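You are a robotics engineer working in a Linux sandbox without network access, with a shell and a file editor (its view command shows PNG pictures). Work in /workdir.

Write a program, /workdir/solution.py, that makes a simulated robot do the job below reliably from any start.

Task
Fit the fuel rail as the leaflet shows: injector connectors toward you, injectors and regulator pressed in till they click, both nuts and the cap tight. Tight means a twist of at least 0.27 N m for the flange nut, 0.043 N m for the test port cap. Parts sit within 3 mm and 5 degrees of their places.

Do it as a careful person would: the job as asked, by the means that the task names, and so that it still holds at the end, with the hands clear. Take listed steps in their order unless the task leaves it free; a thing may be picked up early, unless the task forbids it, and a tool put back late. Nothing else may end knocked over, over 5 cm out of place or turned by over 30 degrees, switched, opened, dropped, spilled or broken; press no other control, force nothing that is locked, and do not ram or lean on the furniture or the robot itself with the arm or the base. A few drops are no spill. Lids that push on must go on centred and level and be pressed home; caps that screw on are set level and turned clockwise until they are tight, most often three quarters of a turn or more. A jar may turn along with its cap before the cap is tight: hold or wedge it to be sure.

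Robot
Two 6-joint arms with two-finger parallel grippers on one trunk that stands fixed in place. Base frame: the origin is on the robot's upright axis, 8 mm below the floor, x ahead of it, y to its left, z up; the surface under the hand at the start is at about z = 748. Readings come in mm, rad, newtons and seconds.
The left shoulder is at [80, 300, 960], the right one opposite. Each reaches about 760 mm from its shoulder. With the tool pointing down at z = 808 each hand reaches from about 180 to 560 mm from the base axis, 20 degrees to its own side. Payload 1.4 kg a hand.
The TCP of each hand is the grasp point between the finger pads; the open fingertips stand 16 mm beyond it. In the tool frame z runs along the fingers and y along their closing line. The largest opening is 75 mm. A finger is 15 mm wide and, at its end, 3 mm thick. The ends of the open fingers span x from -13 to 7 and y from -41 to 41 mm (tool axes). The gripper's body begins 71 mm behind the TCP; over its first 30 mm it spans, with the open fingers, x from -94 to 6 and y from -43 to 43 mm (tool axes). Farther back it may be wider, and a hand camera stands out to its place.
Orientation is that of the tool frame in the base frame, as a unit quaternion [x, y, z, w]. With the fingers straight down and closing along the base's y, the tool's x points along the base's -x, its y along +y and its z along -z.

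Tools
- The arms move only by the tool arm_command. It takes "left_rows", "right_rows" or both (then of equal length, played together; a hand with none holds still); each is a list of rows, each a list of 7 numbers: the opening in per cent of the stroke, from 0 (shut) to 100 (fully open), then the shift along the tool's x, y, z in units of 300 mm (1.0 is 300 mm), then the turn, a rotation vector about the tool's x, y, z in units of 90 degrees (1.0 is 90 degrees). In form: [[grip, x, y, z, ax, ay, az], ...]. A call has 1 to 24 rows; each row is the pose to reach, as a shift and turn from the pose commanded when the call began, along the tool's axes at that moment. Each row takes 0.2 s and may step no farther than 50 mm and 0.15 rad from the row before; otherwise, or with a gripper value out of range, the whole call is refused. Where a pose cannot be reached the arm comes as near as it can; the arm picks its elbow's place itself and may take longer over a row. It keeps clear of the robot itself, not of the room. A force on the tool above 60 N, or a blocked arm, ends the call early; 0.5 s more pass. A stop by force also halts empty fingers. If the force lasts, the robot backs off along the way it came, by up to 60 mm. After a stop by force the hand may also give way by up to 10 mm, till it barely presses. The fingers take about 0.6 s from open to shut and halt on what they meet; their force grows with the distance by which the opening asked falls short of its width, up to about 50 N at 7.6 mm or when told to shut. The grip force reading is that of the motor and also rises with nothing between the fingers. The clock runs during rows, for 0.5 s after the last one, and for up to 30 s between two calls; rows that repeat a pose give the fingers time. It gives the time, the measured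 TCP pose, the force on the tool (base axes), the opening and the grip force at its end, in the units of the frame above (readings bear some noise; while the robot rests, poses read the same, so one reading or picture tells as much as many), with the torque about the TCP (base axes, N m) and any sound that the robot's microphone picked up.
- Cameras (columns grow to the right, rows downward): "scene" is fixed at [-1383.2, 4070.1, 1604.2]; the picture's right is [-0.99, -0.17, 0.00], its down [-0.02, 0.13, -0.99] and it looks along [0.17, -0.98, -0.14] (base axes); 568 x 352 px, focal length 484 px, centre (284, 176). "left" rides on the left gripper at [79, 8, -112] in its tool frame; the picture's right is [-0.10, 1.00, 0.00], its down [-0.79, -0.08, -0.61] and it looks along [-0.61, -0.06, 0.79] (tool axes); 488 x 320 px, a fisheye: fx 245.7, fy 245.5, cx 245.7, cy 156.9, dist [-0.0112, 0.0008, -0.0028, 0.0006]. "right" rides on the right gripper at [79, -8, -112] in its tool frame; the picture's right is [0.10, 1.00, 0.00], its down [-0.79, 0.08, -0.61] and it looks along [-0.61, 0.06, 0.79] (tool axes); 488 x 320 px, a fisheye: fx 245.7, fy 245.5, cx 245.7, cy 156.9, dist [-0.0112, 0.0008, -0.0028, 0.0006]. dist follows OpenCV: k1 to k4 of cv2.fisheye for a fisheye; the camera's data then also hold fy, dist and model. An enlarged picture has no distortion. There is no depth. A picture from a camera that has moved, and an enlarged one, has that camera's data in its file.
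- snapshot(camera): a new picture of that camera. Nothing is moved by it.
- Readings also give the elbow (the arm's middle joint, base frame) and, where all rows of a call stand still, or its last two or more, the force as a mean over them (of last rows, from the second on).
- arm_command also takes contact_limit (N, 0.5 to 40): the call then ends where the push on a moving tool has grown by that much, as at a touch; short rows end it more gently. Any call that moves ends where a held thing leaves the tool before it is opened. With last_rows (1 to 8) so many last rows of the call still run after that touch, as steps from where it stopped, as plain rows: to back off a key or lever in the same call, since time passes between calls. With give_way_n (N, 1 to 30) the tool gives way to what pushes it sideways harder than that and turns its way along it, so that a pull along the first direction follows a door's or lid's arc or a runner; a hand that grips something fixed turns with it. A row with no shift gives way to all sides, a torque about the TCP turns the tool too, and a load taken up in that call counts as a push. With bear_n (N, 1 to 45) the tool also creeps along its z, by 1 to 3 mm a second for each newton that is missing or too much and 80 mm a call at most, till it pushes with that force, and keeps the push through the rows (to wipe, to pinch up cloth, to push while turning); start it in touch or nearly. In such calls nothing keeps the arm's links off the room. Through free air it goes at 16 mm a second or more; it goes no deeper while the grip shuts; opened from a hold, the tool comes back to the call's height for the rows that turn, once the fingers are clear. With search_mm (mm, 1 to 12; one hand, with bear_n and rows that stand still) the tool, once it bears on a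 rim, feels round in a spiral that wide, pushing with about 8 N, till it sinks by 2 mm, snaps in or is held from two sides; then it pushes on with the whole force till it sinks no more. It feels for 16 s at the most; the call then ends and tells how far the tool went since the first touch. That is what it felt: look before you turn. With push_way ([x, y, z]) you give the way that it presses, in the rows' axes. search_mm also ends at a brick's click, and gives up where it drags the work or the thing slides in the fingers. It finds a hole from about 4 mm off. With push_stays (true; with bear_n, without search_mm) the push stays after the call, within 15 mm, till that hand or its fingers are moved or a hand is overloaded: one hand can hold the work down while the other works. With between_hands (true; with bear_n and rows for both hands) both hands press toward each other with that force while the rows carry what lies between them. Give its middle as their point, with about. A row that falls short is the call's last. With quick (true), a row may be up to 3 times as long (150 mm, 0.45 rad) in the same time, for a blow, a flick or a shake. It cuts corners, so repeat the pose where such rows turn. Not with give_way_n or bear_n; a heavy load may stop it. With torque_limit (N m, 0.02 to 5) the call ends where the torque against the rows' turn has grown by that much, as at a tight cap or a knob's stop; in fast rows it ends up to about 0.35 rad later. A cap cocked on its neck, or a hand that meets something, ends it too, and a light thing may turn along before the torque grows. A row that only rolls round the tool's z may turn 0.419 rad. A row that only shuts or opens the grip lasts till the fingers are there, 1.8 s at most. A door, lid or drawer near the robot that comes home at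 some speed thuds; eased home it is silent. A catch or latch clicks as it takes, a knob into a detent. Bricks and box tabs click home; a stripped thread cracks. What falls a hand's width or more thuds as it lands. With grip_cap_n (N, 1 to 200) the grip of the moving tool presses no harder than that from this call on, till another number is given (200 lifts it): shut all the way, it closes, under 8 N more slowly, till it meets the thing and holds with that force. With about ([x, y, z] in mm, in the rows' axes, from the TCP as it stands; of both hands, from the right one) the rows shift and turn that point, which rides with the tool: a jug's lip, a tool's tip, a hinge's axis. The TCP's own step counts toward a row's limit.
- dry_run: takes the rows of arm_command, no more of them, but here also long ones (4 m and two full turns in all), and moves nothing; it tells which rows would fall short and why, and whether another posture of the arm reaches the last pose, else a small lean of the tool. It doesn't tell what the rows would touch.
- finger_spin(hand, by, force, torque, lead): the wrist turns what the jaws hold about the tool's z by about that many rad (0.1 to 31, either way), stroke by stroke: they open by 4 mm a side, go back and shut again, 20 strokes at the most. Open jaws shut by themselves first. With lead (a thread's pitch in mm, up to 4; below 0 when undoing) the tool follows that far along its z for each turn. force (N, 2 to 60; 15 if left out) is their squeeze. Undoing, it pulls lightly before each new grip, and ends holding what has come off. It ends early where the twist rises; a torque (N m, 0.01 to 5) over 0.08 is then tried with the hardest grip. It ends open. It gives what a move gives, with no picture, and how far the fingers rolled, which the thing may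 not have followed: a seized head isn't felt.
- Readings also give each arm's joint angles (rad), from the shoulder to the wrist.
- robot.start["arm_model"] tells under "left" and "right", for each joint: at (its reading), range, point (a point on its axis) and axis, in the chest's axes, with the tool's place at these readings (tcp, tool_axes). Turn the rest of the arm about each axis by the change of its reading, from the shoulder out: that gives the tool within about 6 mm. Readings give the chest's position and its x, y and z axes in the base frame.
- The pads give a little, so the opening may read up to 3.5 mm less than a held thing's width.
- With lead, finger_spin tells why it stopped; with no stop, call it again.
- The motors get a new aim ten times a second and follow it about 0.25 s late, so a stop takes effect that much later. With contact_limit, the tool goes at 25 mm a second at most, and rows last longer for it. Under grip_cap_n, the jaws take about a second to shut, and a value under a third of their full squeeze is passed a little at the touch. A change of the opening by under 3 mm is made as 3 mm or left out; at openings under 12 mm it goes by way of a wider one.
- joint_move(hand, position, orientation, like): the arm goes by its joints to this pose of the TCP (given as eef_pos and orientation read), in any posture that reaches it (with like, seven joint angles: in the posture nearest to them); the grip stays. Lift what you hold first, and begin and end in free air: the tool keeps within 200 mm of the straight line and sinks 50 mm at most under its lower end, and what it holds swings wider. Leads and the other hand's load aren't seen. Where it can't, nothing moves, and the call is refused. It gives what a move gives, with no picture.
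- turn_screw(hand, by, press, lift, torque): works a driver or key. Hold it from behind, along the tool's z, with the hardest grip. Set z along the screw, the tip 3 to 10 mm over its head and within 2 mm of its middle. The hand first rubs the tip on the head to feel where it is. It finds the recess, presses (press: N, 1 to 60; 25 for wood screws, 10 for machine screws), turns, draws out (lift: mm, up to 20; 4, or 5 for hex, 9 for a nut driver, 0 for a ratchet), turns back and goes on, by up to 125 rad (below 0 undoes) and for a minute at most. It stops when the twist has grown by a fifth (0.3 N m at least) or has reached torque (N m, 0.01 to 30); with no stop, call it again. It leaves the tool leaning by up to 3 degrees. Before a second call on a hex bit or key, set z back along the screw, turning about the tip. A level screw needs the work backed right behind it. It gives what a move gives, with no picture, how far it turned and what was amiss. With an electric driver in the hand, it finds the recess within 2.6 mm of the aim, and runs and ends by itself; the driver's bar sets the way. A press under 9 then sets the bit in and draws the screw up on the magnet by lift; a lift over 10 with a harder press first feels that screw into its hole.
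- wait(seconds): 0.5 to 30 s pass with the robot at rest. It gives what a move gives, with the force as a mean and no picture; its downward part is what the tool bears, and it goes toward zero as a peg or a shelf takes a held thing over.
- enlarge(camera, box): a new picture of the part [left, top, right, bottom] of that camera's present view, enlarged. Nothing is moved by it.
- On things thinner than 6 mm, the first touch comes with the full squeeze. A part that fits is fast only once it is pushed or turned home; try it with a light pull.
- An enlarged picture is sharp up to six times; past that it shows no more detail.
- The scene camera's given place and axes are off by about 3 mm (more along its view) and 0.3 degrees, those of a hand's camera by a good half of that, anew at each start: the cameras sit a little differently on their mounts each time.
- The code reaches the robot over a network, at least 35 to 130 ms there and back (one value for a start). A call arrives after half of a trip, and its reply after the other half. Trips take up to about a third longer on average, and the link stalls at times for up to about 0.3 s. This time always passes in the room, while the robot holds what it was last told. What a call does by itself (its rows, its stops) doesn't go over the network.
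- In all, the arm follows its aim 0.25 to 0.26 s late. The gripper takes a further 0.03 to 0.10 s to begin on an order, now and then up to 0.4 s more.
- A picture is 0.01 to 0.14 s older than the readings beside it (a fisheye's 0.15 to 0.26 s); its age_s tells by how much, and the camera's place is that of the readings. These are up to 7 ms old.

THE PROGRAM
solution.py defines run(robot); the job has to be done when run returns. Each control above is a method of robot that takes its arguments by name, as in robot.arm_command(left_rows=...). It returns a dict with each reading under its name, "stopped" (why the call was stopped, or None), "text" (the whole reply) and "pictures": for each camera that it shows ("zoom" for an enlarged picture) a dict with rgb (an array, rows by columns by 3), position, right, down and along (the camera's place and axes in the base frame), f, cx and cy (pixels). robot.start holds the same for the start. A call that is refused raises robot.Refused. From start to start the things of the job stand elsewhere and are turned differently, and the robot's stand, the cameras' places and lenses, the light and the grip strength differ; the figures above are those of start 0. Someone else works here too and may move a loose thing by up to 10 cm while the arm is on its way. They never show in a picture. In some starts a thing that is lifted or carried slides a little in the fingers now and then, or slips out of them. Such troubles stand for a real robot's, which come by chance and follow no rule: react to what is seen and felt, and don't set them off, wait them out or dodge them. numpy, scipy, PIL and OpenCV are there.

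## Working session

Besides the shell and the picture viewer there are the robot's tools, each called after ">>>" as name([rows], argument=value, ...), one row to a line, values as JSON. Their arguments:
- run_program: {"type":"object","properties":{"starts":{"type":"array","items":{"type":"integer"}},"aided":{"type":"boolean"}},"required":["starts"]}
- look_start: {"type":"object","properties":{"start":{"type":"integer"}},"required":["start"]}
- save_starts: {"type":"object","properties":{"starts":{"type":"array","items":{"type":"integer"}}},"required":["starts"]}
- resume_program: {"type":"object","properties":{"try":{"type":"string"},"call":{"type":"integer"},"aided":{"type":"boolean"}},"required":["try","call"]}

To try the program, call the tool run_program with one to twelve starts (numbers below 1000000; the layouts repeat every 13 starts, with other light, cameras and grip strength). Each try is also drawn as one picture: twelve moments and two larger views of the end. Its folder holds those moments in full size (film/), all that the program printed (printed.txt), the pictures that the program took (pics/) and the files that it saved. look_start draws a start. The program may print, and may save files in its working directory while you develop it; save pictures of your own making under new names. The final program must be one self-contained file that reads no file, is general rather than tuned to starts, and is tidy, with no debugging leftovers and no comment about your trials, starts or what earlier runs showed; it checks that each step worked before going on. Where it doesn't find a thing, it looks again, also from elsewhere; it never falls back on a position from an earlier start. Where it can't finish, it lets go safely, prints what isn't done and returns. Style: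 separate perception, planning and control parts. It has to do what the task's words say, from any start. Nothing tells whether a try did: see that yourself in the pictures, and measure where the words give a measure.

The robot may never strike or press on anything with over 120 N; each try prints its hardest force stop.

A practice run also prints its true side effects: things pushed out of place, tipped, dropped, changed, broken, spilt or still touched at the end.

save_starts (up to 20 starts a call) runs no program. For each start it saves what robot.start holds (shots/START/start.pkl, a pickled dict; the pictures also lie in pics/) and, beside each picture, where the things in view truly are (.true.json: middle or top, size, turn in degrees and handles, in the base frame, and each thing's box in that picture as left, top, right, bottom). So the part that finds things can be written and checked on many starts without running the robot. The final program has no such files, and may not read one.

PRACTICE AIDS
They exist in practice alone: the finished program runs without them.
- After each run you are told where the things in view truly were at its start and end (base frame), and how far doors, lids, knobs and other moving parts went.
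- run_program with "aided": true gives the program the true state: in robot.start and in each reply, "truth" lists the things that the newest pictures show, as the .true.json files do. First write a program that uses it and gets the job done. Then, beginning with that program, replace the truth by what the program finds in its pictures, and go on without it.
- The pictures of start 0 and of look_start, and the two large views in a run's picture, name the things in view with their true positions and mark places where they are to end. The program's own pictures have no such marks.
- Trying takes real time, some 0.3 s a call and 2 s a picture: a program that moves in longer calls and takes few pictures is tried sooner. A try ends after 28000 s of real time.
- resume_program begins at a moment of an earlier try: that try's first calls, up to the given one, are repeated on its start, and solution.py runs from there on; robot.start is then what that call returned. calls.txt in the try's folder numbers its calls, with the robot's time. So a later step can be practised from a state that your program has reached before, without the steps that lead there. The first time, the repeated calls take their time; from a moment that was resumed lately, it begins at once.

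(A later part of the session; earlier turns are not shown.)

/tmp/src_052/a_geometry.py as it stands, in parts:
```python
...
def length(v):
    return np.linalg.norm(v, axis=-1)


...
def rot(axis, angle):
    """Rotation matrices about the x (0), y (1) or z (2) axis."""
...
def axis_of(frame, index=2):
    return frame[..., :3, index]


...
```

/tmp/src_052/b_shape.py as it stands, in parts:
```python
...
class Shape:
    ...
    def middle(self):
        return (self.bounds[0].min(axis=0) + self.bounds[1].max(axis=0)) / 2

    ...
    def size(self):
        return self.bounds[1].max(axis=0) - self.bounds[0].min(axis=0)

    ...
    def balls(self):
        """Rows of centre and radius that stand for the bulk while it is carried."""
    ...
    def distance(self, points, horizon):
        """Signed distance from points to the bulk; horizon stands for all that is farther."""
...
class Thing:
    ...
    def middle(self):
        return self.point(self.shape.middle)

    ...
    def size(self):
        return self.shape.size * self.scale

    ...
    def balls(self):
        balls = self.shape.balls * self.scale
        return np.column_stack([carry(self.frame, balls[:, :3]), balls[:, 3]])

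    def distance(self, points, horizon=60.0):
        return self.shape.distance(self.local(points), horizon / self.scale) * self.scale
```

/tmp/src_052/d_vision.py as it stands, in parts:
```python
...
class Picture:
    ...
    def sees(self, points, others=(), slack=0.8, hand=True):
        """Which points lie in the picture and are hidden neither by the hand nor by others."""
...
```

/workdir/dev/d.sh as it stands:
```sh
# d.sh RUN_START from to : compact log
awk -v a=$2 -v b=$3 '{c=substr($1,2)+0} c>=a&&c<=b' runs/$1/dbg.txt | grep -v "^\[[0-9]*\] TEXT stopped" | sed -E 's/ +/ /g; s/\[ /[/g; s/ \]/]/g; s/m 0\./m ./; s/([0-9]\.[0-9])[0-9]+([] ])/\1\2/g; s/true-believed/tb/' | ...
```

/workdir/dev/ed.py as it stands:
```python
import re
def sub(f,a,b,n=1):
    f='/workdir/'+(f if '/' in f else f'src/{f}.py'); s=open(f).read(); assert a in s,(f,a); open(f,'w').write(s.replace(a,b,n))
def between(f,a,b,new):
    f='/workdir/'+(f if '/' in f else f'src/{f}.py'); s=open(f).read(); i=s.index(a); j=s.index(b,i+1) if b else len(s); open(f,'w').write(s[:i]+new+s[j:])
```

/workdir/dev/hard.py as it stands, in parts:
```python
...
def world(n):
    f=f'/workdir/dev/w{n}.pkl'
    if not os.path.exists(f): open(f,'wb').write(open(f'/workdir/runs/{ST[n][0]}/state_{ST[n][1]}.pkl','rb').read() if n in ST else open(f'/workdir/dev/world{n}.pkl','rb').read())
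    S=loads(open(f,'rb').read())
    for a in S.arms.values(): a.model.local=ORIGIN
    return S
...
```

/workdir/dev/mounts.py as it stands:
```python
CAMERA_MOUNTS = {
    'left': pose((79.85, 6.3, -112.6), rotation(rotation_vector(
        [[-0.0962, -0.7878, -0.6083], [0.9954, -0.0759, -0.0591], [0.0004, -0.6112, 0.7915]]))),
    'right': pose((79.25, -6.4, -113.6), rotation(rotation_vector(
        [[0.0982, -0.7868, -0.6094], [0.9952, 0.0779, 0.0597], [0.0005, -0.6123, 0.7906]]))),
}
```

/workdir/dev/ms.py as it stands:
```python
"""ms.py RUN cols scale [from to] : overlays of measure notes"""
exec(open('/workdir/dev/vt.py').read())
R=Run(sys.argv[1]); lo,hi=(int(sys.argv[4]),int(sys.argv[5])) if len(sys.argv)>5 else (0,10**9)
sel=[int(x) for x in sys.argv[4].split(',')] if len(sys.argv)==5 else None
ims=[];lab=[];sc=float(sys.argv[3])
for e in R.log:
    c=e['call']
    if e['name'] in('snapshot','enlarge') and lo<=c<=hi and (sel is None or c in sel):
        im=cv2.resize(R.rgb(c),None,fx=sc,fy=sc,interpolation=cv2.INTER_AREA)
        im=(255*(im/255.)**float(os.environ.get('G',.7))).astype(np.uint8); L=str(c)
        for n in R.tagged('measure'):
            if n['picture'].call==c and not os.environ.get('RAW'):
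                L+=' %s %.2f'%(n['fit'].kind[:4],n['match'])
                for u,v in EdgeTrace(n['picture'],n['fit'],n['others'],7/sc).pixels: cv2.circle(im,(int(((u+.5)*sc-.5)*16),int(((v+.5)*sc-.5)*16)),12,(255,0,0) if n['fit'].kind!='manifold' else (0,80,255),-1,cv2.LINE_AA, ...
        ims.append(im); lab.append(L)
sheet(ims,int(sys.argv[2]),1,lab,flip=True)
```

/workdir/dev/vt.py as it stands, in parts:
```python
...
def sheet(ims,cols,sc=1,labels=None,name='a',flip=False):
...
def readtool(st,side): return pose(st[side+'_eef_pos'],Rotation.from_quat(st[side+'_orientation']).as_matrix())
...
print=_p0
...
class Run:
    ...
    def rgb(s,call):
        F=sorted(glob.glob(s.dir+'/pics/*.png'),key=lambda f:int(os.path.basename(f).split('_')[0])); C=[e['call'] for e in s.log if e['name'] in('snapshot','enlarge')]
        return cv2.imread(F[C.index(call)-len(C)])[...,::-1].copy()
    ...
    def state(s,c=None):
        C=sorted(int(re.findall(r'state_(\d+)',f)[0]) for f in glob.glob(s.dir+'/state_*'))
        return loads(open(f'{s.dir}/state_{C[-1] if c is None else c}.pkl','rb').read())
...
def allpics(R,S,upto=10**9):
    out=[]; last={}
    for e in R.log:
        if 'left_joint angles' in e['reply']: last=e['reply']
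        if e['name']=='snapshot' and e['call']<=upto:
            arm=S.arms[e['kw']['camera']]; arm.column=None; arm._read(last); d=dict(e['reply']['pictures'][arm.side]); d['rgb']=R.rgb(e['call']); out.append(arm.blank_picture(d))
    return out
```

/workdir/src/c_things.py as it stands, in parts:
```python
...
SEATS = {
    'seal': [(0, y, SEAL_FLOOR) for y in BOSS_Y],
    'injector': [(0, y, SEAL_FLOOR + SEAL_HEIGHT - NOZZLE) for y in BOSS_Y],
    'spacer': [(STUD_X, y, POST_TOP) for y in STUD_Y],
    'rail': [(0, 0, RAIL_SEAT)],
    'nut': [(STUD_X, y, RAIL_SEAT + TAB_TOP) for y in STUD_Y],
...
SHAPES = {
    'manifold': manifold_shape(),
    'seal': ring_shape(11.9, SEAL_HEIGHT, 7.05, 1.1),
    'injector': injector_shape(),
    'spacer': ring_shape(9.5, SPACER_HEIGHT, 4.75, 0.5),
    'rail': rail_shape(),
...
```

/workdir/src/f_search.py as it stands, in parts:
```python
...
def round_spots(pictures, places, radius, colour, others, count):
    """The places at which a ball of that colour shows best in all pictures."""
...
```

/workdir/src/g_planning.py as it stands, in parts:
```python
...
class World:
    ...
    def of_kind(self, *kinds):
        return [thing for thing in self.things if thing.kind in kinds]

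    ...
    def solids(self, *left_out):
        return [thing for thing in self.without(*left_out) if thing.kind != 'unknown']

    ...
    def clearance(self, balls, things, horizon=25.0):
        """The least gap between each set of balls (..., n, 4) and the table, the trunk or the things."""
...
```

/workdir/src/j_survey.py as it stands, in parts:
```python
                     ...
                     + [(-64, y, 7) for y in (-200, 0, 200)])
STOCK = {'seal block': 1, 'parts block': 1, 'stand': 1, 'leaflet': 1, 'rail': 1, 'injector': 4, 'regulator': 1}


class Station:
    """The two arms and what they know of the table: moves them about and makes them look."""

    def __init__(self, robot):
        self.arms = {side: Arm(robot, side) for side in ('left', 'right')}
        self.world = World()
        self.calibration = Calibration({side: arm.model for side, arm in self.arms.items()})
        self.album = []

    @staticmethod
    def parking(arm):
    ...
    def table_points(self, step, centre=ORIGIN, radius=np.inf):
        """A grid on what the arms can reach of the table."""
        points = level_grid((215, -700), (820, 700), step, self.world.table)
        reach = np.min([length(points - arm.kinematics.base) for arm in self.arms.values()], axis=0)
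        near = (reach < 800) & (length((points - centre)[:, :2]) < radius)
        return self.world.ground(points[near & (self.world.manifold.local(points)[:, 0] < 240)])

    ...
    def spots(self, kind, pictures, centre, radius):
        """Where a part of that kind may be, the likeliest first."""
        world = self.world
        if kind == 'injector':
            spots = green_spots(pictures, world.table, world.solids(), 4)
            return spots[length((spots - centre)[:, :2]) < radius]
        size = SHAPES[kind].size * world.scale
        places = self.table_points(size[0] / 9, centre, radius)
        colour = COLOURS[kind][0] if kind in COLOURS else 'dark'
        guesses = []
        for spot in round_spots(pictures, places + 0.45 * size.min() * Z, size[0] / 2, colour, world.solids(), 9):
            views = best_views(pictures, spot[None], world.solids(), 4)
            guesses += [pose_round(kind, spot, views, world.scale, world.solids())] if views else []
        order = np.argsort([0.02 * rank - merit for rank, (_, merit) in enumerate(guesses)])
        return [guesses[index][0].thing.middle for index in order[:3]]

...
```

```bash
cd /workdir && bash dev/d.sh 055_start69 378 392; echo; bash dev/d.sh 055_start72 292 304;  grep -h "inspect seal" runs/055_start69/dbg.txt runs/055_start72/dbg.txt | sed -E 's/ +/ /g; s/\[ /[/g; s/([0-9]{2})\.[0-9]*/\1/g' | awk '{k=$4 $5; if(k!=p) printf "\n%s %s %s %s", $1,$4,$5,$6; p=k; printf " %s",$9}' | head -50
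```

```text
[379] see manifold m .72 n 1290 [-0.5 0.3 -0.2] [-0.3 0.1 -0.0]
[381] press 22 [-0.7 1.3 -6.9 0.4 0.5 0.1] [-2.7 1. 20.6] 15.1
[384] see manifold m .74 n 516 [0.3 -0.9 1.2] [-0.0 -0.1 -0.1]
[384] see seal m .76 n 386 [0.5 -0.5 0.0] [-0. 0.6 0.]
[384] RESULT 0.7 mm .6 deg seal tb [1.1 -0.1 0.1] yaw 150 tilt 0
[384] plan seal 1.6 L(44/0>45/0)
[386] wider 0.1 0.17
[386] see seal m .12 n 306 [1.5 -0.4 2.8] [0. 0. 0.]
[386] SETBACK the seal is not where it was
[388] wider 0.0 0.21
[388] see seal m .21 n 171 [7.8 44.7 -2.5] [-6.1 0.3 0.0]
[390] inspect seal [386.7 308.1 780.0] left merit 0.0 match 0.1 shown 0.3 107
[392] inspect seal [386.7 308.1 780.0] left merit 0.0 match 0.1 shown 1.0 374

[293] see manifold m .75 n 850 [0.8 1.2 -0.4] [-0.3 -0.0 -0.2]
[295] press 22 [3.8 -2.8 -9.8 -0.4 -1.1 -0.4] [-4.3 4.5 16.3] 14.4
[298] see manifold m .70 n 529 [0.1 0.1 1.1] [-0.3 -0.2 -0.0]
[298] see seal m .75 n 313 [0.5 -1.0 1.6] [0.6 2.5 0.]
[298] RESULT 2.0 mm 2.6 deg seal tb [0.7 7.1 2.2] yaw -26 tilt 2
[298] plan seal 1.7 L(49/0>50/0)
[300] wider 0.3 0.48
[300] see seal m .48 n 268 [14.3 -8.1 11.9] [0.4 -0.0 -0.]
[300] SETBACK the seal is not where it was
[302] wider 0.1 0.42
[302] see seal m .42 n 255 [10.2 -6.9 19.8] [6.6 8.6 0.0]

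[390] [386 308 780] 0.00 0.01
[398] [342 286 758] 0.62 0.00
[402] [341 316 744] 0.00 0.00
[406] [359 337 760] 0.23 0.00
[416] [476 385 758 merit merit
[420] [340 227 760] 0.63 0.53 0.46 0.52
[428] [262 307 746] 0.00 0.00
[440] [327 233 752] 0.00
[514] [659 -237 748] 0.00 0.00
[522] [504 187 761] 0.23 0.30
[527] [416 37 757] 0.00 0.45 0.38 0.38
[675] [660 -239 751] 0.00 0.00
[679] [402 -149 753] 0.62 0.57 0.52 0.51
[688] [414 33 753] 0.49 0.47 0.47 0.48
[774] [384 52 750] 0.00 0.61 0.00
[782] [683 103 752] 0.00 0.00
[305] [437 289 772 merit merit
[313] [398 323 753] 0.00 0.28
[317] [443 323 754] 0.39 0.31 0.00
[324] [422 322 750] 0.22 0.00
[335] [494 346 759] 0.73 0.00
[339] [476 374 749] 0.52 0.00
[343] [506 189 754] 0.00 0.53 0.00
[358] [352 204 745] 0.00 0.00
[431] [430 -130 756] 0.00 0.00
[624] [491 342 758] 0.00 0.00
[630] [514 186 758] 0.54 0.74
[720] [506 194 760] 0.75 0.00
[724] [493 161 753] 0.00 0.39 0.25
[742] [453 195 751] 0.00 0.00
[753] [514 184 751] 0.00 0.56 0.58 0.00
[762] [543 167 749] 0.00 0.22
[833] [485 630 753] 0.00 0.29
[838] [481 349 761 merit merit merit merit
[902] [429 -132 754] 0.00 0.00
[991] [550 195 757] 0.33 0.00
[996] [431 -134 753] 0.27 0.44 0.00
[1003] [516 186 749 merit merit merit
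[1086] [377 -3.07 757] 0.00 0.60 0.00
```

```bash
cd /workdir && sed -n '/^def green_spots/,/^def measure/p' src/f_search.py; sed -n '/^COLOURS/,/^$/p' src/c_things.py; grep -n "'seal':\|'spacer':\|'cap':" src/c_things.py | tail -3; sed -n '/^class World/,/^def /p' src/g_planning.py
```

```text
def green_spots(pictures, table, others, count):
    """Places above the table that look green in all pictures, the clearest first."""
    places = []
    for picture in pictures:
        _, _, sizes, middles = cv2.connectedComponentsWithStats((picture.tint('green') > 0.5).astype(np.uint8))
        rays = picture.rays(middles[1:][sizes[1:, 4] > 5])
        rays = rays[rays[:, 2] < -0.2]
        places += [picture.eye + rays * (table + z - picture.eye[2]) / rays[:, 2:] for z in range(8, 130, 3)]
    places = np.vstack(places + [np.zeros((0, 3))])
    places = places[((places[:, :2] > TABLE_LOW) & (places[:, :2] < TABLE_HIGH)).all(axis=1)]
    places = places[np.all([thing.distance(places) > 3 for thing in others], axis=0)]
    scores = tint_share(pictures, places, others, 'green')
    dbg('green', scores[summits(places, scores, 30, count)])  #dev
    return places[summits(places, scores - 0.2, 30, count)]


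def round_spots(pictures, places, radius, colour, others, count):
    """The places at which a ball of that colour shows best in all pictures."""
    angles = np.arange(16) * np.pi / 8
    ring = np.column_stack([np.cos(angles), np.sin(angles)])
    pattern = np.column_stack([np.cos(2 * angles), np.sin(2 * angles)]) / len(ring)

    def outline(picture, pixels, distances):
        rim = pixels[:, None] + (radius * picture.focal[0] / distances)[:, None, None] * ring
        tint = picture.sample(picture.tint(colour), (rim + pixels[:, None]) / 2).mean(axis=1)
        return tint * np.maximum(dot(picture.sample(picture.edge_field(1.5)[..., :2], rim), pattern), 0).sum(axis=1)

    places = places[np.all([thing.distance(places) > 0.7 * radius for thing in others], axis=0)]
    scores = seen_share(pictures, places, others, outline)
    dbg('round', scores[summits(places, scores, 1.5 * radius, count)])  #dev
    return places[summits(places, scores, 1.5 * radius, count)]


def attitudes(tilts_deg, turns, rolls=1):
    """Rotations that tip a thing by the tilts toward evenly spaced sides, rolled about its own axis."""
    return np.array([rot(2, 2 * np.pi * turn / count) @ rot(1, tilt) @ rot(2, 2 * np.pi * roll / rolls)
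                     for tilt in np.array(tilts_deg) * DEG for count in [max(1, round(turns * np.sin(tilt)))]
                     for turn in range(count) for roll in range(rolls)])


def likeness(fit, pictures, others):
    """The match of a fit's edges, lessened where the pictures lack the thing's colour."""
    if fit.thing.kind not in COLOURS:
        return fit.match
    colour, points = COLOURS[fit.thing.kind]
    points = fit.thing.point(points)
    tints = np.concatenate([picture.sample(picture.tint(colour), picture.project(points))[picture.sees(points, others)]
                            for picture in pictures])
    return fit.match * min(1, (tints.sum() + 1) / (0.7 * len(tints) + 1))


def settle(starts, pictures, others, merit=likeness):
    """The best of the edge fits from several starts, with its merit."""
    per_mm = np.mean([picture.focal[0] / length(starts[0].place - picture.eye) for picture in pictures])
    others = [thing for thing in others if any(in_the_way(thing, picture.eye, starts[0].middle) for picture in pictures)]

    def ranked(things, blurs=(3, 2, 1.5, 1, 0.6, 0.4, 0.3)):
        fits = [fit_edges(thing, pictures, spread_at(spread(4, 12), thing.place - thing.middle), others,
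                          np.maximum(per_mm * np.array(blurs), 0.8), slack=2.5) for thing in things]
        return sorted(((fit, merit(fit, pictures, others) * min(1, fit.count / 50)) for fit in fits), key=lambda pair: -pair[1])

    best = ranked([fit.thing for fit, _ in ranked(starts, (3, 2, 1.5))[:4]])[0][0].thing
    steps = np.random.default_rng(0).normal(size=(6, 6)) * [2, 2, 2, 0.15, 0.15, 0.15]
    return ranked([best] + [best.at(shifted(turned_about(best.frame, best.middle, rotation(step[3:])), step[:3]))
                            for step in steps])[0]


def green_pixels(picture, spot, others):
    """Some of the green pixels round a spot that belong to none of the others."""
    pixels = 4 * np.argwhere(picture.tint('green')[::4, ::4] > 0.7)[:, ::-1]
    pixels = pixels[length(np.cross(picture.rays(pixels), spot - picture.eye)) < 35]
    for thing in others:
        if thing.kind == 'injector':
            pixels = pixels[length(np.cross(picture.rays(pixels), thing.point(INJECTOR_CORE[2]) - picture.eye)) > 22]
    return pixels[::len(pixels) // 40 + 1]


def pose_injector(spot, pictures, scale, others):
    """The injector whose green part is at the spot, from its colours and then its edges."""
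    depths = [picture.depth(others) for picture in pictures]
    greens = [green_pixels(picture, spot, others) for picture in pictures]
    floor = others[0].place[2]

    def colours(frames):
        spine = placed(frames, ring_points(0, range(3, 78, 6), 1) * scale)
        gaps = np.minimum(others[0].distance(spine.reshape(-1, 3), 5).reshape(len(frames), -1), spine[..., 2] - floor)
        total = np.minimum(gaps - 2, 0).sum(axis=-1) / 20
        for picture, green in zip(pictures, greens):
            pixels = picture.project(placed(frames, INJECTOR_CORE * scale))
            misses = length(pixels[:, None] - green[:, None]).min(axis=-1) * length(spot - picture.eye) / picture.focal[0]
            total -= np.clip((misses / scale - 12) / 5, 0, 1).sum(axis=-1) / (len(green) + 1) / len(pictures)
        for colour, points, weight in (('green', INJECTOR_GREEN, 0.6), ('red', INJECTOR_RED, 0.3),
                                       ('dark', INJECTOR_DARK, 0.3)):
            points = placed(frames, points * scale)
            for picture, depth in zip(pictures, depths):
                pixels = picture.project(points)
                hidden = ~picture.inside(pixels) | (picture.sample(depth, pixels / 4) < length(points - picture.eye) - 2)
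                hidden |= (colour != 'green') & (picture.sample(picture.tint('green'), pixels) > 0.5)
                tint = np.where(hidden, 0.4, picture.sample(picture.tint(colour), pixels))
                total += weight * tint.mean(axis=-1) / len(pictures)
        return total

    def unlike(frames, scores, apart, count):
        marks = (axes_of(frames) @ [[0, -0.7], [0, 0], [1, 0]]).reshape(-1, 6)
        return frames[summits(marks, scores + 9, apart, count)]

    middle = pose(-INJECTOR_GREEN.mean(axis=0) * scale)
    frames = pose(spot, attitudes(np.arange(0, 181, 15), 24, 12))
    frames = unlike(frames, colours(frames @ middle), 0.5, 70)
    random = np.random.default_rng(0)
    for size in (1.5, 1.2, 1, 0.8, 0.6, 0.4, 0.3):
        steps = random.normal(size=(40 * len(frames), 6)) * size * [2.5, 2.5, 2.5, 0.1, 0.1, 0.1]
        steps[:len(frames)] = 0
        trials = nudged(np.tile(frames, (40, 1, 1)), steps)
        scores = colours(trials @ middle).reshape(40, -1)
        frames = trials.reshape(40, -1, 4, 4)[scores.argmax(axis=0), np.arange(len(frames))]
    starts = [make('injector', frame @ middle, scale) for frame in unlike(frames, scores.max(axis=0), 0.4, 12)]
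    return settle(starts, pictures, others, lambda fit, *_: (2 * fit.match + colours(fit.thing.frame[None])[0]) / 3)


def pose_round(kind, spot, pictures, scale, others):
    """The turned part whose middle is near the spot, however it lies."""
    ticks = np.arange(-6, 7, 3.0)
    shifts = np.stack(np.meshgrid(ticks, ticks, ticks), axis=-1).reshape(-1, 3)
    tilts = {'regulator': (0, 55, 75, 90, 105, 125, 180), 'seal': (0, 90), 'spacer': (0, 90)}.get(kind, (0, 90, 180))
    starts = []
    for axes in attitudes(tilts, 20):
        guess = make(kind, pose(spot, axes) @ pose(-SHAPES[kind].middle * scale), scale)
        scores = sweep(guess, pictures, guess.place + shifts, 2, tile=1e4, samples=40)
        starts.append((scores.max(), guess.at(shifted(guess.frame, shifts[scores.argmax()]))))
    starts.sort(key=lambda start: -start[0])
    return settle([start for _, start in starts[:6]], pictures, others)


def pose_part(kind, spot, pictures, scale, others):
    """The best fit of a part of that kind near the spot, with its merit."""
    if kind == 'injector':
        return pose_injector(spot, pictures, scale, others)
    return pose_round(kind, spot, pictures, scale, others)


def measure(thing, pictures, focus, doubt, others, restarts=0, trust=0.1):
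COLOURS = {'seal': ('dark', ring_points(9.5, (5, 9), 8)), 'cap': ('dark', ring_points(4.5, (4, 9, 14), 5)),
           'nut': ('brass', ring_points(6, (2, 7), 6)), 'regulator': ('brass', ring_points(12, (22, 31, 40), 6)),
           'driver': ('orange', ring_points(8, (80, 100, 120), 4))}

239:    'seal': ring_shape(11.9, SEAL_HEIGHT, 7.05, 1.1),
241:    'spacer': ring_shape(9.5, SPACER_HEIGHT, 4.75, 0.5),
244:    'cap': cap_shape(),
class World:
    """What is known to be on the table."""

    def __init__(self):
        self.things, self.manifold, self.table_sides = [], None, None

    @property
    def table(self):
        return self.manifold.place[2]

    @property
    def scale(self):
        return self.manifold.scale

    def of_kind(self, *kinds):
        return [thing for thing in self.things if thing.kind in kinds]

    def without(self, *left_out):
        return [self.manifold] + [thing for thing in self.things if not any(thing is other for other in left_out)]

    def solids(self, *left_out):
        return [thing for thing in self.without(*left_out) if thing.kind != 'unknown']

    def stake_out(self):
        """Takes all that lies between the things for table."""
        feet = [thing.point(rectangle(-0.45 * thing.shape.size, 0.45 * thing.shape.size, 0) + thing.shape.middle)
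                for thing in self.solids()]
        self.table_sides = ConvexHull(np.vstack(feet)[:, :2]).equations

    def over_table(self, points):
        return (points[..., :2] @ self.table_sides[:, :2].T + self.table_sides[:, 2]).max(axis=-1) < 0

    def with_fitted(self, kinds):
        """This world with all seats of these kinds filled as well."""
        world = copy(self)
        world.things = self.things + [make(kind, pose(self.manifold.point(seat), axes_of(self.manifold.frame)), self.scale)
                                      for kind in kinds for seat in SEATS[kind]]
        return world

    def ground(self, points):
        """The points dropped onto the table, the manifold or a block."""
        eye = np.array([500.0, 0.0, 1e5])
        rays = unit(np.column_stack([points[:, :2], np.full(len(points), self.table)]) - eye)
        hits = [thing.first_hit(eye, rays) for thing in [self.manifold] + self.of_kind('seal block', 'parts block')]
        return np.column_stack([points[:, :2], np.maximum(eye[2] + np.min(hits, axis=0) * rays[:, 2], self.table)])

    def rested(self, thing):
        """The thing raised or lowered a little, so that it rests on what is under it, unless it stands in a hole."""
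        if thing.kind in ('injector', 'regulator', 'driver') and axis_of(thing.frame)[2] > 0.94:
            return thing
        points = thing.point(thing.shape.edges[thing.shape.edges[:, 8] == 0, :3])
        heights = points[:, 2] - self.ground(points)[:, 2]
        lowest = heights[heights > -9].min(initial=10)
        return thing.at(shifted(thing.frame, -lowest * (lowest < 10) * Z))

    def has_space_for(self, thing):
        """Whether a thing can be where it seems to be, and isn't deep in another one."""
        holes = [block.point(INJECTOR_HOLES) for block in self.of_kind('seal block')]
        holes += [block.point([REGULATOR_HOLE]) for block in self.of_kind('parts block')]
        holes += [stand.place for stand in self.of_kind('stand')] + [self.manifold.point(seats) for seats in SEATS.values()]
        housed = length((np.vstack(holes) - thing.place)[:, :2]).min() < 6
        return self.clearance(thing.balls(), self.of_kind(thing.kind) if housed else self.solids()) > -9

    def clearance(self, balls, things, horizon=25.0):
        """The least gap between each set of balls (..., n, 4) and the table, the trunk or the things."""
        flat = balls.reshape(-1, 4)
        gaps = np.minimum(flat[:, 2] - self.table, length(np.maximum(flat[:, ::2] - TRUNK_EDGE, 0)))
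        reach = horizon + flat[:, 3].max(initial=0)
        for thing in things:
            offset = flat[:, :3] - thing.middle
            rows = np.flatnonzero(np.einsum('ij,ij->i', offset, offset) < (length(thing.size) / 2 + reach) ** 2)
            if len(rows):
                gaps[rows] = np.minimum(gaps[rows], thing.distance(flat[rows, :3], reach))
        return np.minimum((gaps - flat[:, 3]).reshape(balls.shape[:-1]).min(axis=-1), horizon)


def arm_balls(model, q, tool_balls):
```

```bash
cd /workdir && python3 - <<'E'
exec(open('/workdir/dev/vt.py').read())
ims=[];lab=[]
for r,a,b in (('055_start69',392,440),('055_start72',305,360)):
    R=Run(r); C=[e['call'] for e in R.log if e['name']=='snapshot' and a<e['call']<b]; print(C)
    for c in (C[0],C[1],C[3]): ims.append(R.rgb(c)); lab.append(c)
sheet(ims,3,1,lab,flip=True)
E
```

```text
[394, 396, 410, 412, 414, 433, 435, 438]
[309, 311, 328, 330, 333, 350, 352, 355]
```

View /workdir/pics/a.png

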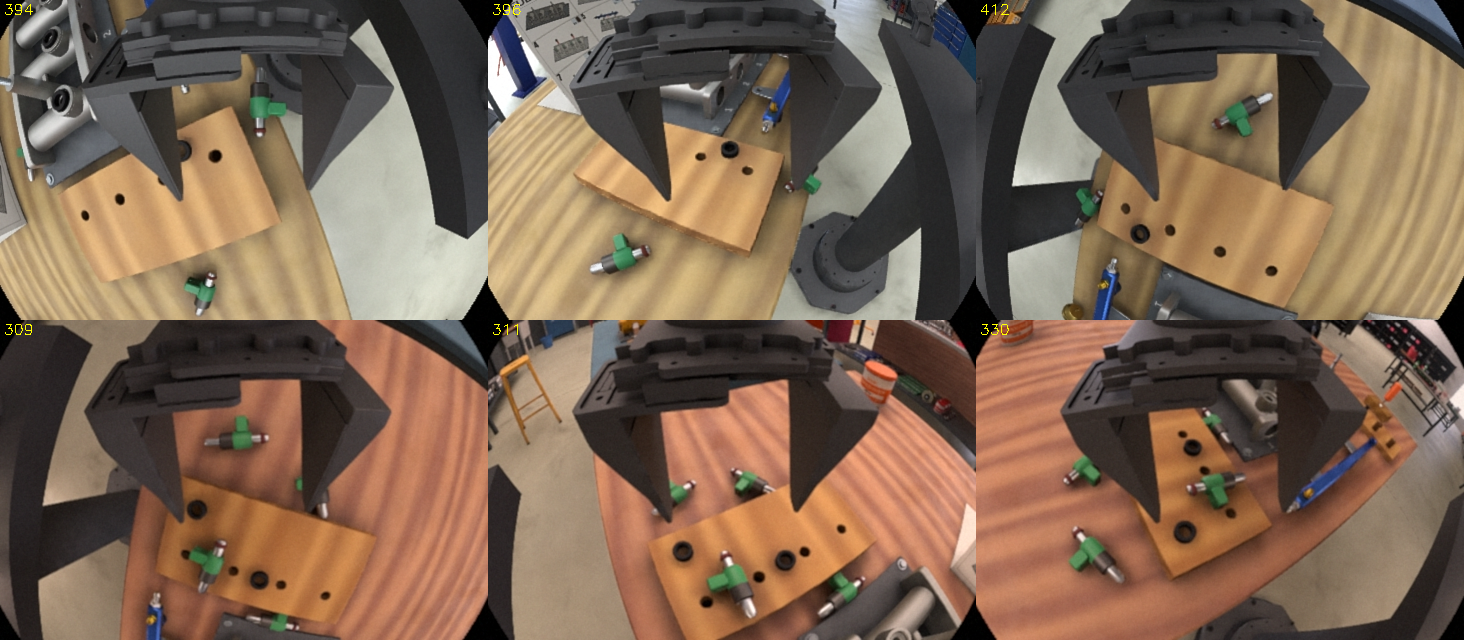

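```bash
cd /workdir && sed -n '/def seen_share/,/^def green_spots/p' src/f_search.py | head -30; sed -n '/    def distance(self, points, horizon):/,/^class Thing/p' src/b_shape.py; sed -n '/^def best_views/,/^$/p;/^def ring_shape/,/^$/p' src/*.py; python3 - <<'E'
exec(open('/workdir/dev/ed.py').read())
sub('f_search','thing.distance(places) > 0.7 * radius for','thing.distance(places + 0.6 * radius * Z) > 0.7 * radius for')
E
cat > dev/sk.py <<'E'
exec(open('/workdir/dev/vt.py').read())
def dbg(*a): pass
rng=np.random.default_rng(1)
for r in sys.argv[1:]:
    R=Run(r); c=min(int(re.findall(r'state_(\d+)',f)[0]) for f in glob.glob(R.dir+'/state_*')); S=R.state(c); W=S.world
    P=allpics(R,S,c); o=[]; t0=time.time()
    for kind in os.environ.get('K','seal,spacer,nut,cap').split(','):
        o.append(kind[:3])
        for part in W.of_kind(kind)[:2]:
            W.things.remove(part)
            V=[p for p in P if p.sees(part.middle[None],W.solids())[0] and length(p.eye-part.middle)<470][-3:]
            centre=part.middle+rot(2,rng.uniform(0,6.3))@X*80
            sp=S.spots(kind,V,centre,140) if len(V)>1 else None
            o.append('-' if sp is None else next(('%d(%d)'%(i,length(s-part.middle)) for i,s in enumerate(sp) if length(s-part.middle)<14),'MISS')); W.things.append(part)
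    print(r,' '.join(o),'%.0fs'%(time.time()-t0),flush=True)
E
cat > dev/par2.sh <<'E'
# par2.sh script prefix n... : splits the starts over two processes
export OMP_NUM_THREADS=1 OPENBLAS_NUM_THREADS=1; s=$1; p=$2; shift 2; A=(); B=(); i=0
for n in "$@"; do if ((i++%2)); then B+=($p$n); else A+=($p$n); fi; done
(timeout 560 python3 $s "${A[@]}" > /tmp/a.txt 2>&1 & timeout 560 python3 $s "${B[@]}" > /tmp/b.txt 2>&1; wait); cat /tmp/a.txt /tmp/b.txt
E
bash dev/par2.sh dev/sk.py 055_start 65 66 67 68 69 70 71 72 73 74 75 76
```

```text
def seen_share(pictures, places, others, evidence):
    """The mean of evidence(picture, pixels, distances) over the pictures that show each place."""
    total, count = np.zeros(len(places)), np.zeros(len(places))
    for picture in pictures:
        distances = length(places - picture.eye)
        rows = np.flatnonzero(picture.shows(picture.project(places)) & (distances < 600))
        rows = rows[picture.sees(places[rows], others, hand=False)]
        weight = np.minimum(330 / distances[rows], 1) ** 2
        total[rows] += weight * evidence(picture, picture.project(places[rows]), distances[rows])
        count[rows] += weight
    return total / (count + 0.7)


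def tint_share(pictures, places, others, colour):
    return seen_share(pictures, places, others, lambda picture, pixels, _: picture.sample(
        cv2.GaussianBlur(picture.tint(colour), (0, 0), 3), pixels))


def green_spots(pictures, table, others, count):
    def distance(self, points, horizon):
        """Signed distance from points to the bulk; horizon stands for all that is farther."""
        nearest = np.full(len(points), float(horizon))
        rows = np.flatnonzero((np.abs(points - self.middle) < self.size / 2 + horizon).all(axis=1))
        if not len(rows):
            return nearest
        points, gaps = points[rows], nearest[rows]
        near = ((self.bounds[0] < points.max(axis=0) + horizon)
                & (self.bounds[1] > points.min(axis=0) - horizon)).all(axis=1)
        for box in self.boxes[near[:len(self.boxes)]]:
            x, y, z = (np.abs((points - box[:3]) @ box[6:].reshape(3, 3)) - box[3:6]).T
            outside = np.sqrt(np.maximum(x, 0) ** 2 + np.maximum(y, 0) ** 2 + np.maximum(z, 0) ** 2)
            gaps = np.minimum(gaps, outside + np.minimum(np.maximum(np.maximum(x, y), z), 0))
        for rod in self.rods[near[len(self.boxes):]]:
            offset = points - rod[:3]
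            along = offset @ rod[3:6]
            out = np.sqrt(np.maximum(np.einsum('ij,ij->i', offset, offset) - along ** 2, 0)) - rod[6]
            end = np.abs(along) - rod[7]
            outside = np.sqrt(np.maximum(out, 0) ** 2 + np.maximum(end, 0) ** 2)
            gaps = np.minimum(gaps, outside + np.minimum(np.maximum(out, end), 0))
        nearest[rows] = gaps
        return nearest


class Thing:
def ring_shape(radius, height, bore, bevel):
    shape = Shape()
    shape.lathe(ORIGIN, Z, [(bore, 1.3, 'o'), (bore + 1.3, 0, 'o'), (radius - bevel, 0, ''), (radius, bevel, 'o|'),
                            (radius, height - bevel, 'o'), (radius - bevel, height, 'o'),
                            (bore + 1.3, height, 'o'), (bore, height - 1.3, 'o'), (bore, 1.3, '')])
    shape.rod(ORIGIN, Z, radius, 0, height)
    return shape

def best_views(pictures, points, others, count):
    """The pictures that show most of the points, from near and from above."""
    merits = []
    for picture in pictures:
        sight = picture.eye - points.mean(axis=0)
        merits.append(picture.sees(points, others, 3).mean() * (0.3 + unit(sight)[2]) / length(sight))
    return [pictures[i] for i in np.argsort(merits)[::-1][:count] if merits[i] > 0]

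055_start65 sea 0(1) 0(3) spa MISS 0(5) nut 0(5) 0(7) cap 0(6) 28s
055_start67 sea 0(1) 0(2) spa 0(4) 0(3) nut 0(3) 0(2) cap 0(0) 28s
055_start69 sea 0(2) 0(1) spa 0(2) 0(1) nut 0(4) 0(6) cap 0(3) 28s
055_start71 sea 0(11) 0(3) spa 0(12) 0(9) nut 0(2) 0(2) cap - 26s
055_start73 sea 0(3) 0(3) spa 0(3) 0(6) nut 0(4) 0(12) cap 0(3) 25s
055_start75 sea 0(3) 0(1) spa 0(12) MISS nut 0(4) 0(2) cap 0(2) 26s
055_start66 sea 0(4) 0(7) spa 0(5) MISS nut 0(4) 0(5) cap 0(8) 25s
055_start68 sea 0(4) 0(3) spa 0(4) 0(5) nut 0(5) 0(2) cap 0(3) 28s
055_start70 sea 0(4) 0(3) spa 0(11) 1(5) nut 0(4) 0(3) cap 0(2) 26s
055_start72 sea 0(2) 0(3) spa 0(2) 0(8) nut 0(3) 0(6) cap 0(2) 30s
055_start74 sea 0(2) 0(1) spa 0(6) 0(3) nut 0(2) 0(3) cap 0(3) 27s
055_start76 sea 0(6) 0(9) spa 0(3) 0(5) nut 0(4) 0(2) cap 0(4) 26s
```

```bash
cd /workdir && python3 - <<'E'
exec(open('/workdir/dev/ed.py').read())
sub('j_survey','''        size = SHAPES[kind].size * world.scale
        places = self.table_points(size[0] / 9, centre, radius)
''','''        size = np.array(BLOBS[kind]) * world.scale
        places = self.table_points(size[0] / 4.5, centre, radius) + size[1] * Z
''')
sub('j_survey','round_spots(pictures, places + 0.45 * size.min() * Z, size[0] / 2, colour','round_spots(pictures, places, size[0], colour')
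sub('j_survey','''

class Station:''','''
# The radius with which a round part shows from afar, and the height of its middle.
BLOBS = {'seal': (11.9, 5), 'spacer': (11.5, 12), 'nut': (9.7, 4), 'cap': (7.8, 8), 'regulator': (19.8, 18)}


class Station:''')
sub('j_survey',"'regulator': 1}\n\n# The radius","'regulator': 1}\n# The radius")
between('g_planning','        return self.clearance(thing.balls(), self.of_kind(thing.kind) if housed','    def clearance(','''        parts = self.of_kind(thing.kind) if housed else self.of_kind(*SEATS)
        return (self.clearance(thing.balls(), parts if housed else self.solids()) > -9
                and all(part.distance(thing.middle[None])[0] > 3 for part in parts))

''')
E
python3 -c "
exec(open('/workdir/dev/vt.py').read())
for k in BLOBS: print(k,SHAPES[k].size,len(SHAPES[k].balls),SHAPES[k].balls[:3])"; K=spacer,cap bash dev/par2.sh dev/sk.py 055_start 65 66 70 71 72 75
```

```text
seal [23.8 23.8 10.9] 9 [[-6.45 -6.45  5.45  6.  ]
 [-6.45  0.    5.45  6.  ]
 [-6.45  6.45  5.45  6.  ]]
spacer [19.  19.  27.2] 2 [[ 0.    0.    9.5  10.45]
 [ 0.    0.   17.7  10.45]]
nut [18.6 18.6  9. ] 25 [[-6.3 -6.3  0.8  3.3]
 [-6.3 -2.1  0.8  3.3]
 [-6.3  2.1  0.8  3.3]]
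cap [14.4 14.4 17. ] 1 [[0.   0.   8.5  7.92]]
regulator [39.6 39.6 57.2] 91 [[ 0.    0.    5.95  6.55]
 [ 0.    0.   24.9  14.3 ]
 [ 0.    0.   31.2  14.3 ]]
055_start65 spa MISS 0(6) cap 0(6) 12s
055_start70 spa 0(13) 1(4) cap 0(3) 13s
055_start72 spa 0(8) 0(8) cap 0(4) 10s
055_start66 spa 0(5) 0(10) cap 0(6) 10s
055_start71 spa 0(11) 0(7) cap - 8s
055_start75 spa 0(13) 0(10) cap 0(1) 11s
```

```bash
cd /workdir && bash dev/d.sh 055_start74 405 480 | grep -v "see manifold\|wider\|patch"
```

```text
[407] at grip [0.9 0.4 0.4] [-6.8 -3.5 -0.6]
[408] gripped 19.0 19.7 [-0.8 -0.1 -0.0] [1.9 0.7 1.0]
[414] see held injector m .70 n 549 [0.6 -0.4 -0.7] [0.1 1.1 -6.2]
[414] sight [-0.9 -0.0 -15.0] injector tb [-1.2 1.7 -0.8] yaw -122 tilt 1
[415] twisted 13 [0.3 1.1 2.7 0.1 -0.2 -0.2]
[417] see held injector m .69 n 495 [-0.5 0.0 0.7] [-0.2 -0.9 3.5]
[417] sight [0.0 0.0 -14.5] injector tb [-1.3 1.9 -1.0] yaw -83 tilt 2
[418] twisted 4 [-0.5 -0.3 2.7 -0.2 0. -0.2]
[420] see held injector m .69 n 500 [-0.0 -0.0 0.1] [0.0 -0.2 0.6]
[420] sight [-0.1 -0.2 -13.6] injector tb [-1.7 2.8 -1.0] yaw -86 tilt 0
[421] lowered [-0.6 -0.2 1.3] [-1.5 -0.3 3.2]
[422] TEXT None ['heard: snap']
[422] press 14 [-0.8 -0.5 -1.8 -0.0 0.0 0.1] [-1.9 -1.7 16.] 18.9
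[428] see injector m .68 n 418 [0.4 0.0 0.0] [0.2 0.7 0.1]
[428] RESULT 0.5 mm .8 deg injector tb [-1. 2.5 0.2] yaw -86 tilt 0
[428] plan injector 4.0 Lw40@-8,45(20/3>70/0)boss Lw22@2,51(15/0>15/0)
[431] see injector m .80 n 441 [-2.6 -1.0 -1.7] [-1.0 -0.0 0.1]
[431] room .7 0.2 [2.6 1.0 1.4]
[433] see injector m .81 n 519 [0.9 0.2 -0.4] [-0.8 -0.6 -0.0]
[434] at grip [-0.3 0.1 -0.5] [8. 4.2 4.8]
[435] gripped 34.5 34.9 [-0.1 -1.0 -0.3] [4.3 3.7 3.1]
[437] see held injector m .82 n 456 [0.6 0.3 -0.2] [-0.1 -0.4 -0.0]
[444] at 6 [-0.2 -0.0 5.4] [-0.0 0.2 0.0] [-3.2 0.9 2.4]
[446] see held injector m .77 n 684 [-0.2 0.1 0.] [0.3 0.1 2.6]
[446] sight [0.5 1.1 5.4] injector tb [-0.9 2.6 -1.1] yaw 123 tilt 1
[447] at -3.5 [0.4 0.3 -3.1] [-0.0 -0.0 -0.0] [-3.3 0.5 1.9]
[448] at -7.0 [0.2 -0.4 -4.5] [-0.3 -0.6 -0.2] [-1.1 1.9 2.3]
[449] lowered [1.7 -6.0 10.4] [-7.1 9.3 14.]
[455] see injector m .40 n 261 [0.4 0.1 -5.7] [-1.2 3.1 -3.3]
[455] SETBACK the injector is not where it was put
[458] see injector m .28 n 361 [1.6 -2.0 4.6] [-1.5 0.7 -0.]
[460] inspect injector [476. 75.5 824.8] left merit 0.4 match 0.4 shown 1.0 340
[464] inspect injector [476. 75.5 824.8] left merit 0.4 match 0.4 shown 1.0 482
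[466] inspect injector [476. 75.5 824.8] left merit 0.4 match 0.3 shown 0.8 940
[468] inspect injector [476. 75.5 824.8] left merit 0.4 match 0.3 shown 0.8 1159
[472] green [0.6 0.5 0.5 0.5]
[474] inspect injector [485.9 101.4 768.4] left merit 0.5 match 0.4 shown 1.0 304
[476] inspect injector [485.9 101.4 768.4] left merit 0.8 match 0.8 shown 0.7 625
[476] plan injector 7.9 Lw13@0,8(42/37>37/24)ly445,330 Lw22@0,28(30/5>59/0)boss Lw22@0,36(15/0>15/0)
[479] see injector m .70 n 187 [0.8 2.1 -10.0] [0.1 0.2 0.1]
[480] room -3.7 1.0 [-2.5 -0.3 4.6]
[480] snatch left 1.8 w13 17.0
[480] snatch right -20.5 w13 1.0
[480] snatch left -26.5 w22 17.0
[480] snatch left -33.5 w22 0.0
[480] plan injector inf 
[480] SETBACK there is no way to bring the injector to its place
```

```bash
cd /workdir && python3 dev/ms.py 055_start74 4 .75 445,446,455,476; python3 - <<'E'
exec(open('/workdir/dev/vt.py').read())
R=Run('055_start74')
for c in range(444,456):
    e=R.by[c]; r=e['reply']
    if 'left_eef_pos' in r and 'left_rows' in e['kw']: print(c,r['left_eef_pos'],r['left_width'],r['left_force'],r['left_wrist_torque'],len(e['kw']['left_rows']),axis_of(readtool(r,'left')))
E
```

```text
444 [474.7, 87.1, 858.6] 34.5 [-3.2, 0.9, 2.4] [0.0, 0.12, 0.05] 6 [ 0.48 -0.81 -0.34]
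447 [475.1, 86.1, 850.1] 34.5 [-3.3, 0.5, 1.9] [0.04, 0.11, 0.04] 10 [ 0.44 -0.83 -0.33]
448 [473.3, 83.5, 848.7] 34.5 [-1.1, 1.9, 2.3] [0.06, 0.01, -0.08] 6 [ 0.44 -0.84 -0.32]
449 [475.0, 81.8, 846.6] 34.5 [-7.1, 9.3, 14.0] [0.28, 0.4, -0.08] 8 [ 0.43 -0.86 -0.28]
450 [474.8, 81.3, 846.4] 34.5 [-8.5, 9.1, 11.1] [0.23, 0.25, -0.07] 21 [ 0.42 -0.86 -0.27]
453 [474.9, 81.1, 845.0] 42.9 [1.2, -1.2, -2.4] [0.0, 0.07, 0.02] 4 [ 0.43 -0.86 -0.28]
454 [460.1, 115.9, 859.6] 42.9 [2.8, -0.8, -3.0] [0.0, -0.06, 0.08] 10 [ 0.43 -0.86 -0.27]
```

View /workdir/pics/a.png

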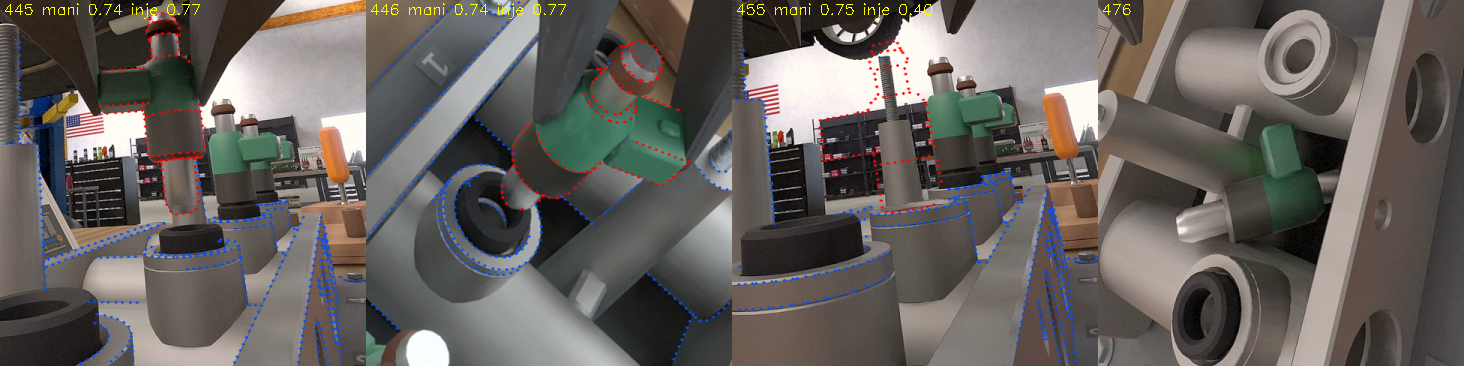

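```bash
cd /workdir; cat > dev/ins.py <<'E'
import re,sys,glob,numpy as np
np.set_printoptions(precision=1,suppress=True)
V=lambda l:[np.array(x.split(),float) for x in re.findall(r'\[([-0-9. ]+)\]',l)[1:]]
n=0
for f in sorted(sum((glob.glob(f'/workdir/runs/{r}_*/dbg.txt') for r in sys.argv[1:]),[])):
    at=None
    for l in open(f):
        w=l.split()
        if len(w)<2: continue
        if w[1]=='plan' and len(w)>4: kind,hop=w[2],w[4]; at=None
        if w[1]=='at' and w[2].startswith('-') and w[2]!='-3.5': at=V(l)[0]
        if w[1]=='lowered' and at is not None:
            p,F=V(l); n+=1
            if at[2]>-5.6 or p[2]>3.5 or np.hypot(*p[:2])>3: print(f.split('/')[3][-2:],w[0],kind[:3],hop,at,p,F)
            at=None
print(n)
E
python3 dev/ins.py 052 055
```

```text
40 [486] inj Lw40@-8,45(19/5>70/0)boss [ 0.5  0.1 -3.8] [ 4.2  1.1 11.4] [-12.6  13.4  12.2]
42 [383] inj Lw22@0,29(49/24>44/0)boss [ 0.5  0.3 -6.8] [1.7 2.7 1.9] [-8.1  3.6  6.5]
46 [667] rai L(39/0>40/0) [ 1.6 -1.8 -4.6] [ 1.  -2.2  0.3] [0.7 0.3 0.4]
51 [453] inj Lw22@0,28(30/5>59/0)boss [ 0.7 -0.9 -4.7] [-0.3 -4.1 13.1] [-8.7  2.   6.7]
53 [364] inj Lw40@-8,45(20/5>70/0)boss [-0.  -0.9 -7.4] [-1.5 -3.   1.1] [-6.3  8.7  8.7]
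53 [583] spa R(0/0>0/0) [ 0.9  0.4 -4.9] [-0.4  0.4  1.5] [0.4 0.4 1.1]
65 [624] inj Lw14@-24,47(35/1>90/90)boss [ 0.6 -1.1 -4.5] [ 1.4 -0.2  3.8] [-3.5  4.4  3.6]
65 [748] inj Lw14@-20,47(7/0>90/90)boss [ 0.3  0.1 -5. ] [1.7 1.3 4.3] [-5.8  7.3  4.3]
65 [801] spa R(49/0>49/0) [-0.3 -0.1 -5.8] [-0.3  0.1  3.7] [-0.1 -0.8  2.4]
65 [1423] reg Rw34@0,37(20/0>70/0) [ 1.2 -1.9 -4.6] [ 1.8 -3.2  5.9] [-10.3   2.7  10.1]
65 [1522] reg Rw34@0,37(5/0>80/1) [ 0.8  0.6 -4.8] [0.5 1.3 1.5] [-1.9 -2.2  3.9]
66 [498] inj Lw40@-8,45(20/5>70/0)boss [ 0.1 -0.5 -4.5] [ 5.3 -1.2 10.8] [-6.4  7.3  9. ]
67 [656] spa R(49/0>50/0) [-0.3  0.1 -5.5] [-0.7 -0.6  0.8] [-4.6 -5.2  0.8]
68 [345] inj Lw22@0,29(49/24>44/0)boss [ 0.8  0.9 -4.8] [2.2 1.8 2.4] [ 0.3 -4.5  4.2]
68 [532] inj Lw40@-8,45(30/4>59/0)boss [ 0.7  0.1 -4.9] [ 0.7 -0.2  1.1] [-5.5  7.1  4.3]
68 [637] spa R(29/0>29/0) [ 0.7  0.8 -4.2] [0.5 0.6 2.1] [-6.9 -5.2 -0.1]
68 [690] rai R(19/0>19/0) [ 0.8  0.1 -5.2] [ 0.9 -0.2  1.3] [-0.7 -0.8 -0.4]
70 [580] inj Lw14@-21,47(11/0>90/90)boss [-0.3 -0.2 -5.5] [0.3 0.5 2.3] [-2.   1.1  2.1]
70 [778] spa R(39/0>40/0) [ 0.1 -0.6 -4.8] [-0.5 -0.6  1.9] [-0.3  0.4  2.7]
71 [231] dri R(29/1>26/0) [ 0.6  0.1 -5.4] [-0.2 -0.3 -1.8] [ 0.9 -0.6  3.6]
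71 [506] inj Lw14@-20,47(34/17>90/90)boss [ 0.5 -0.6 -4.7] [ 1.  -0.3  3.1] [-1.  -0.4  2.9]
71 [557] inj Lw14@-20,47(11/0>90/90)boss [ 0.1 -0.5 -4.4] [ 2.5 -0.6 11.6] [-4.2  3.4  5.4]
73 [584] inj Lw14@-20,47(5/0>90/90)boss [ 0.2 -0.6 -4.7] [ 2.5  1.2 10.9] [-7.8  8.8  6.2]
73 [720] spa R(10/0>9/0) [ 0.7  0.2 -4.7] [ 0.7 -0.5  2.6] [ 1.3 -0.6  0.4]
73 [1270] reg Rw34@0,36(10/0>10/0) [ 0.3  0.2 -5. ] [0.2 0.2 2.1] [5.  0.3 5.5]
74 [449] inj Lw40@-8,45(20/3>70/0)boss [ 0.3 -0.5 -4.5] [ 1.8 -6.  10.4] [-7.1  9.3 14. ]
74 [1118] dri R(26/0>24/0) [ 0.7 -0.8 -5.6] [ 0.2 -0.7 -2. ] [-1.8  1.5  2.7]
75 [431] inj Rw14@-20,47(48/0>90/90)boss [ 0.5  0.6 -4.3] [ 3.  -0.6 13.1] [-6.4 -5.4  7.7]
183
```

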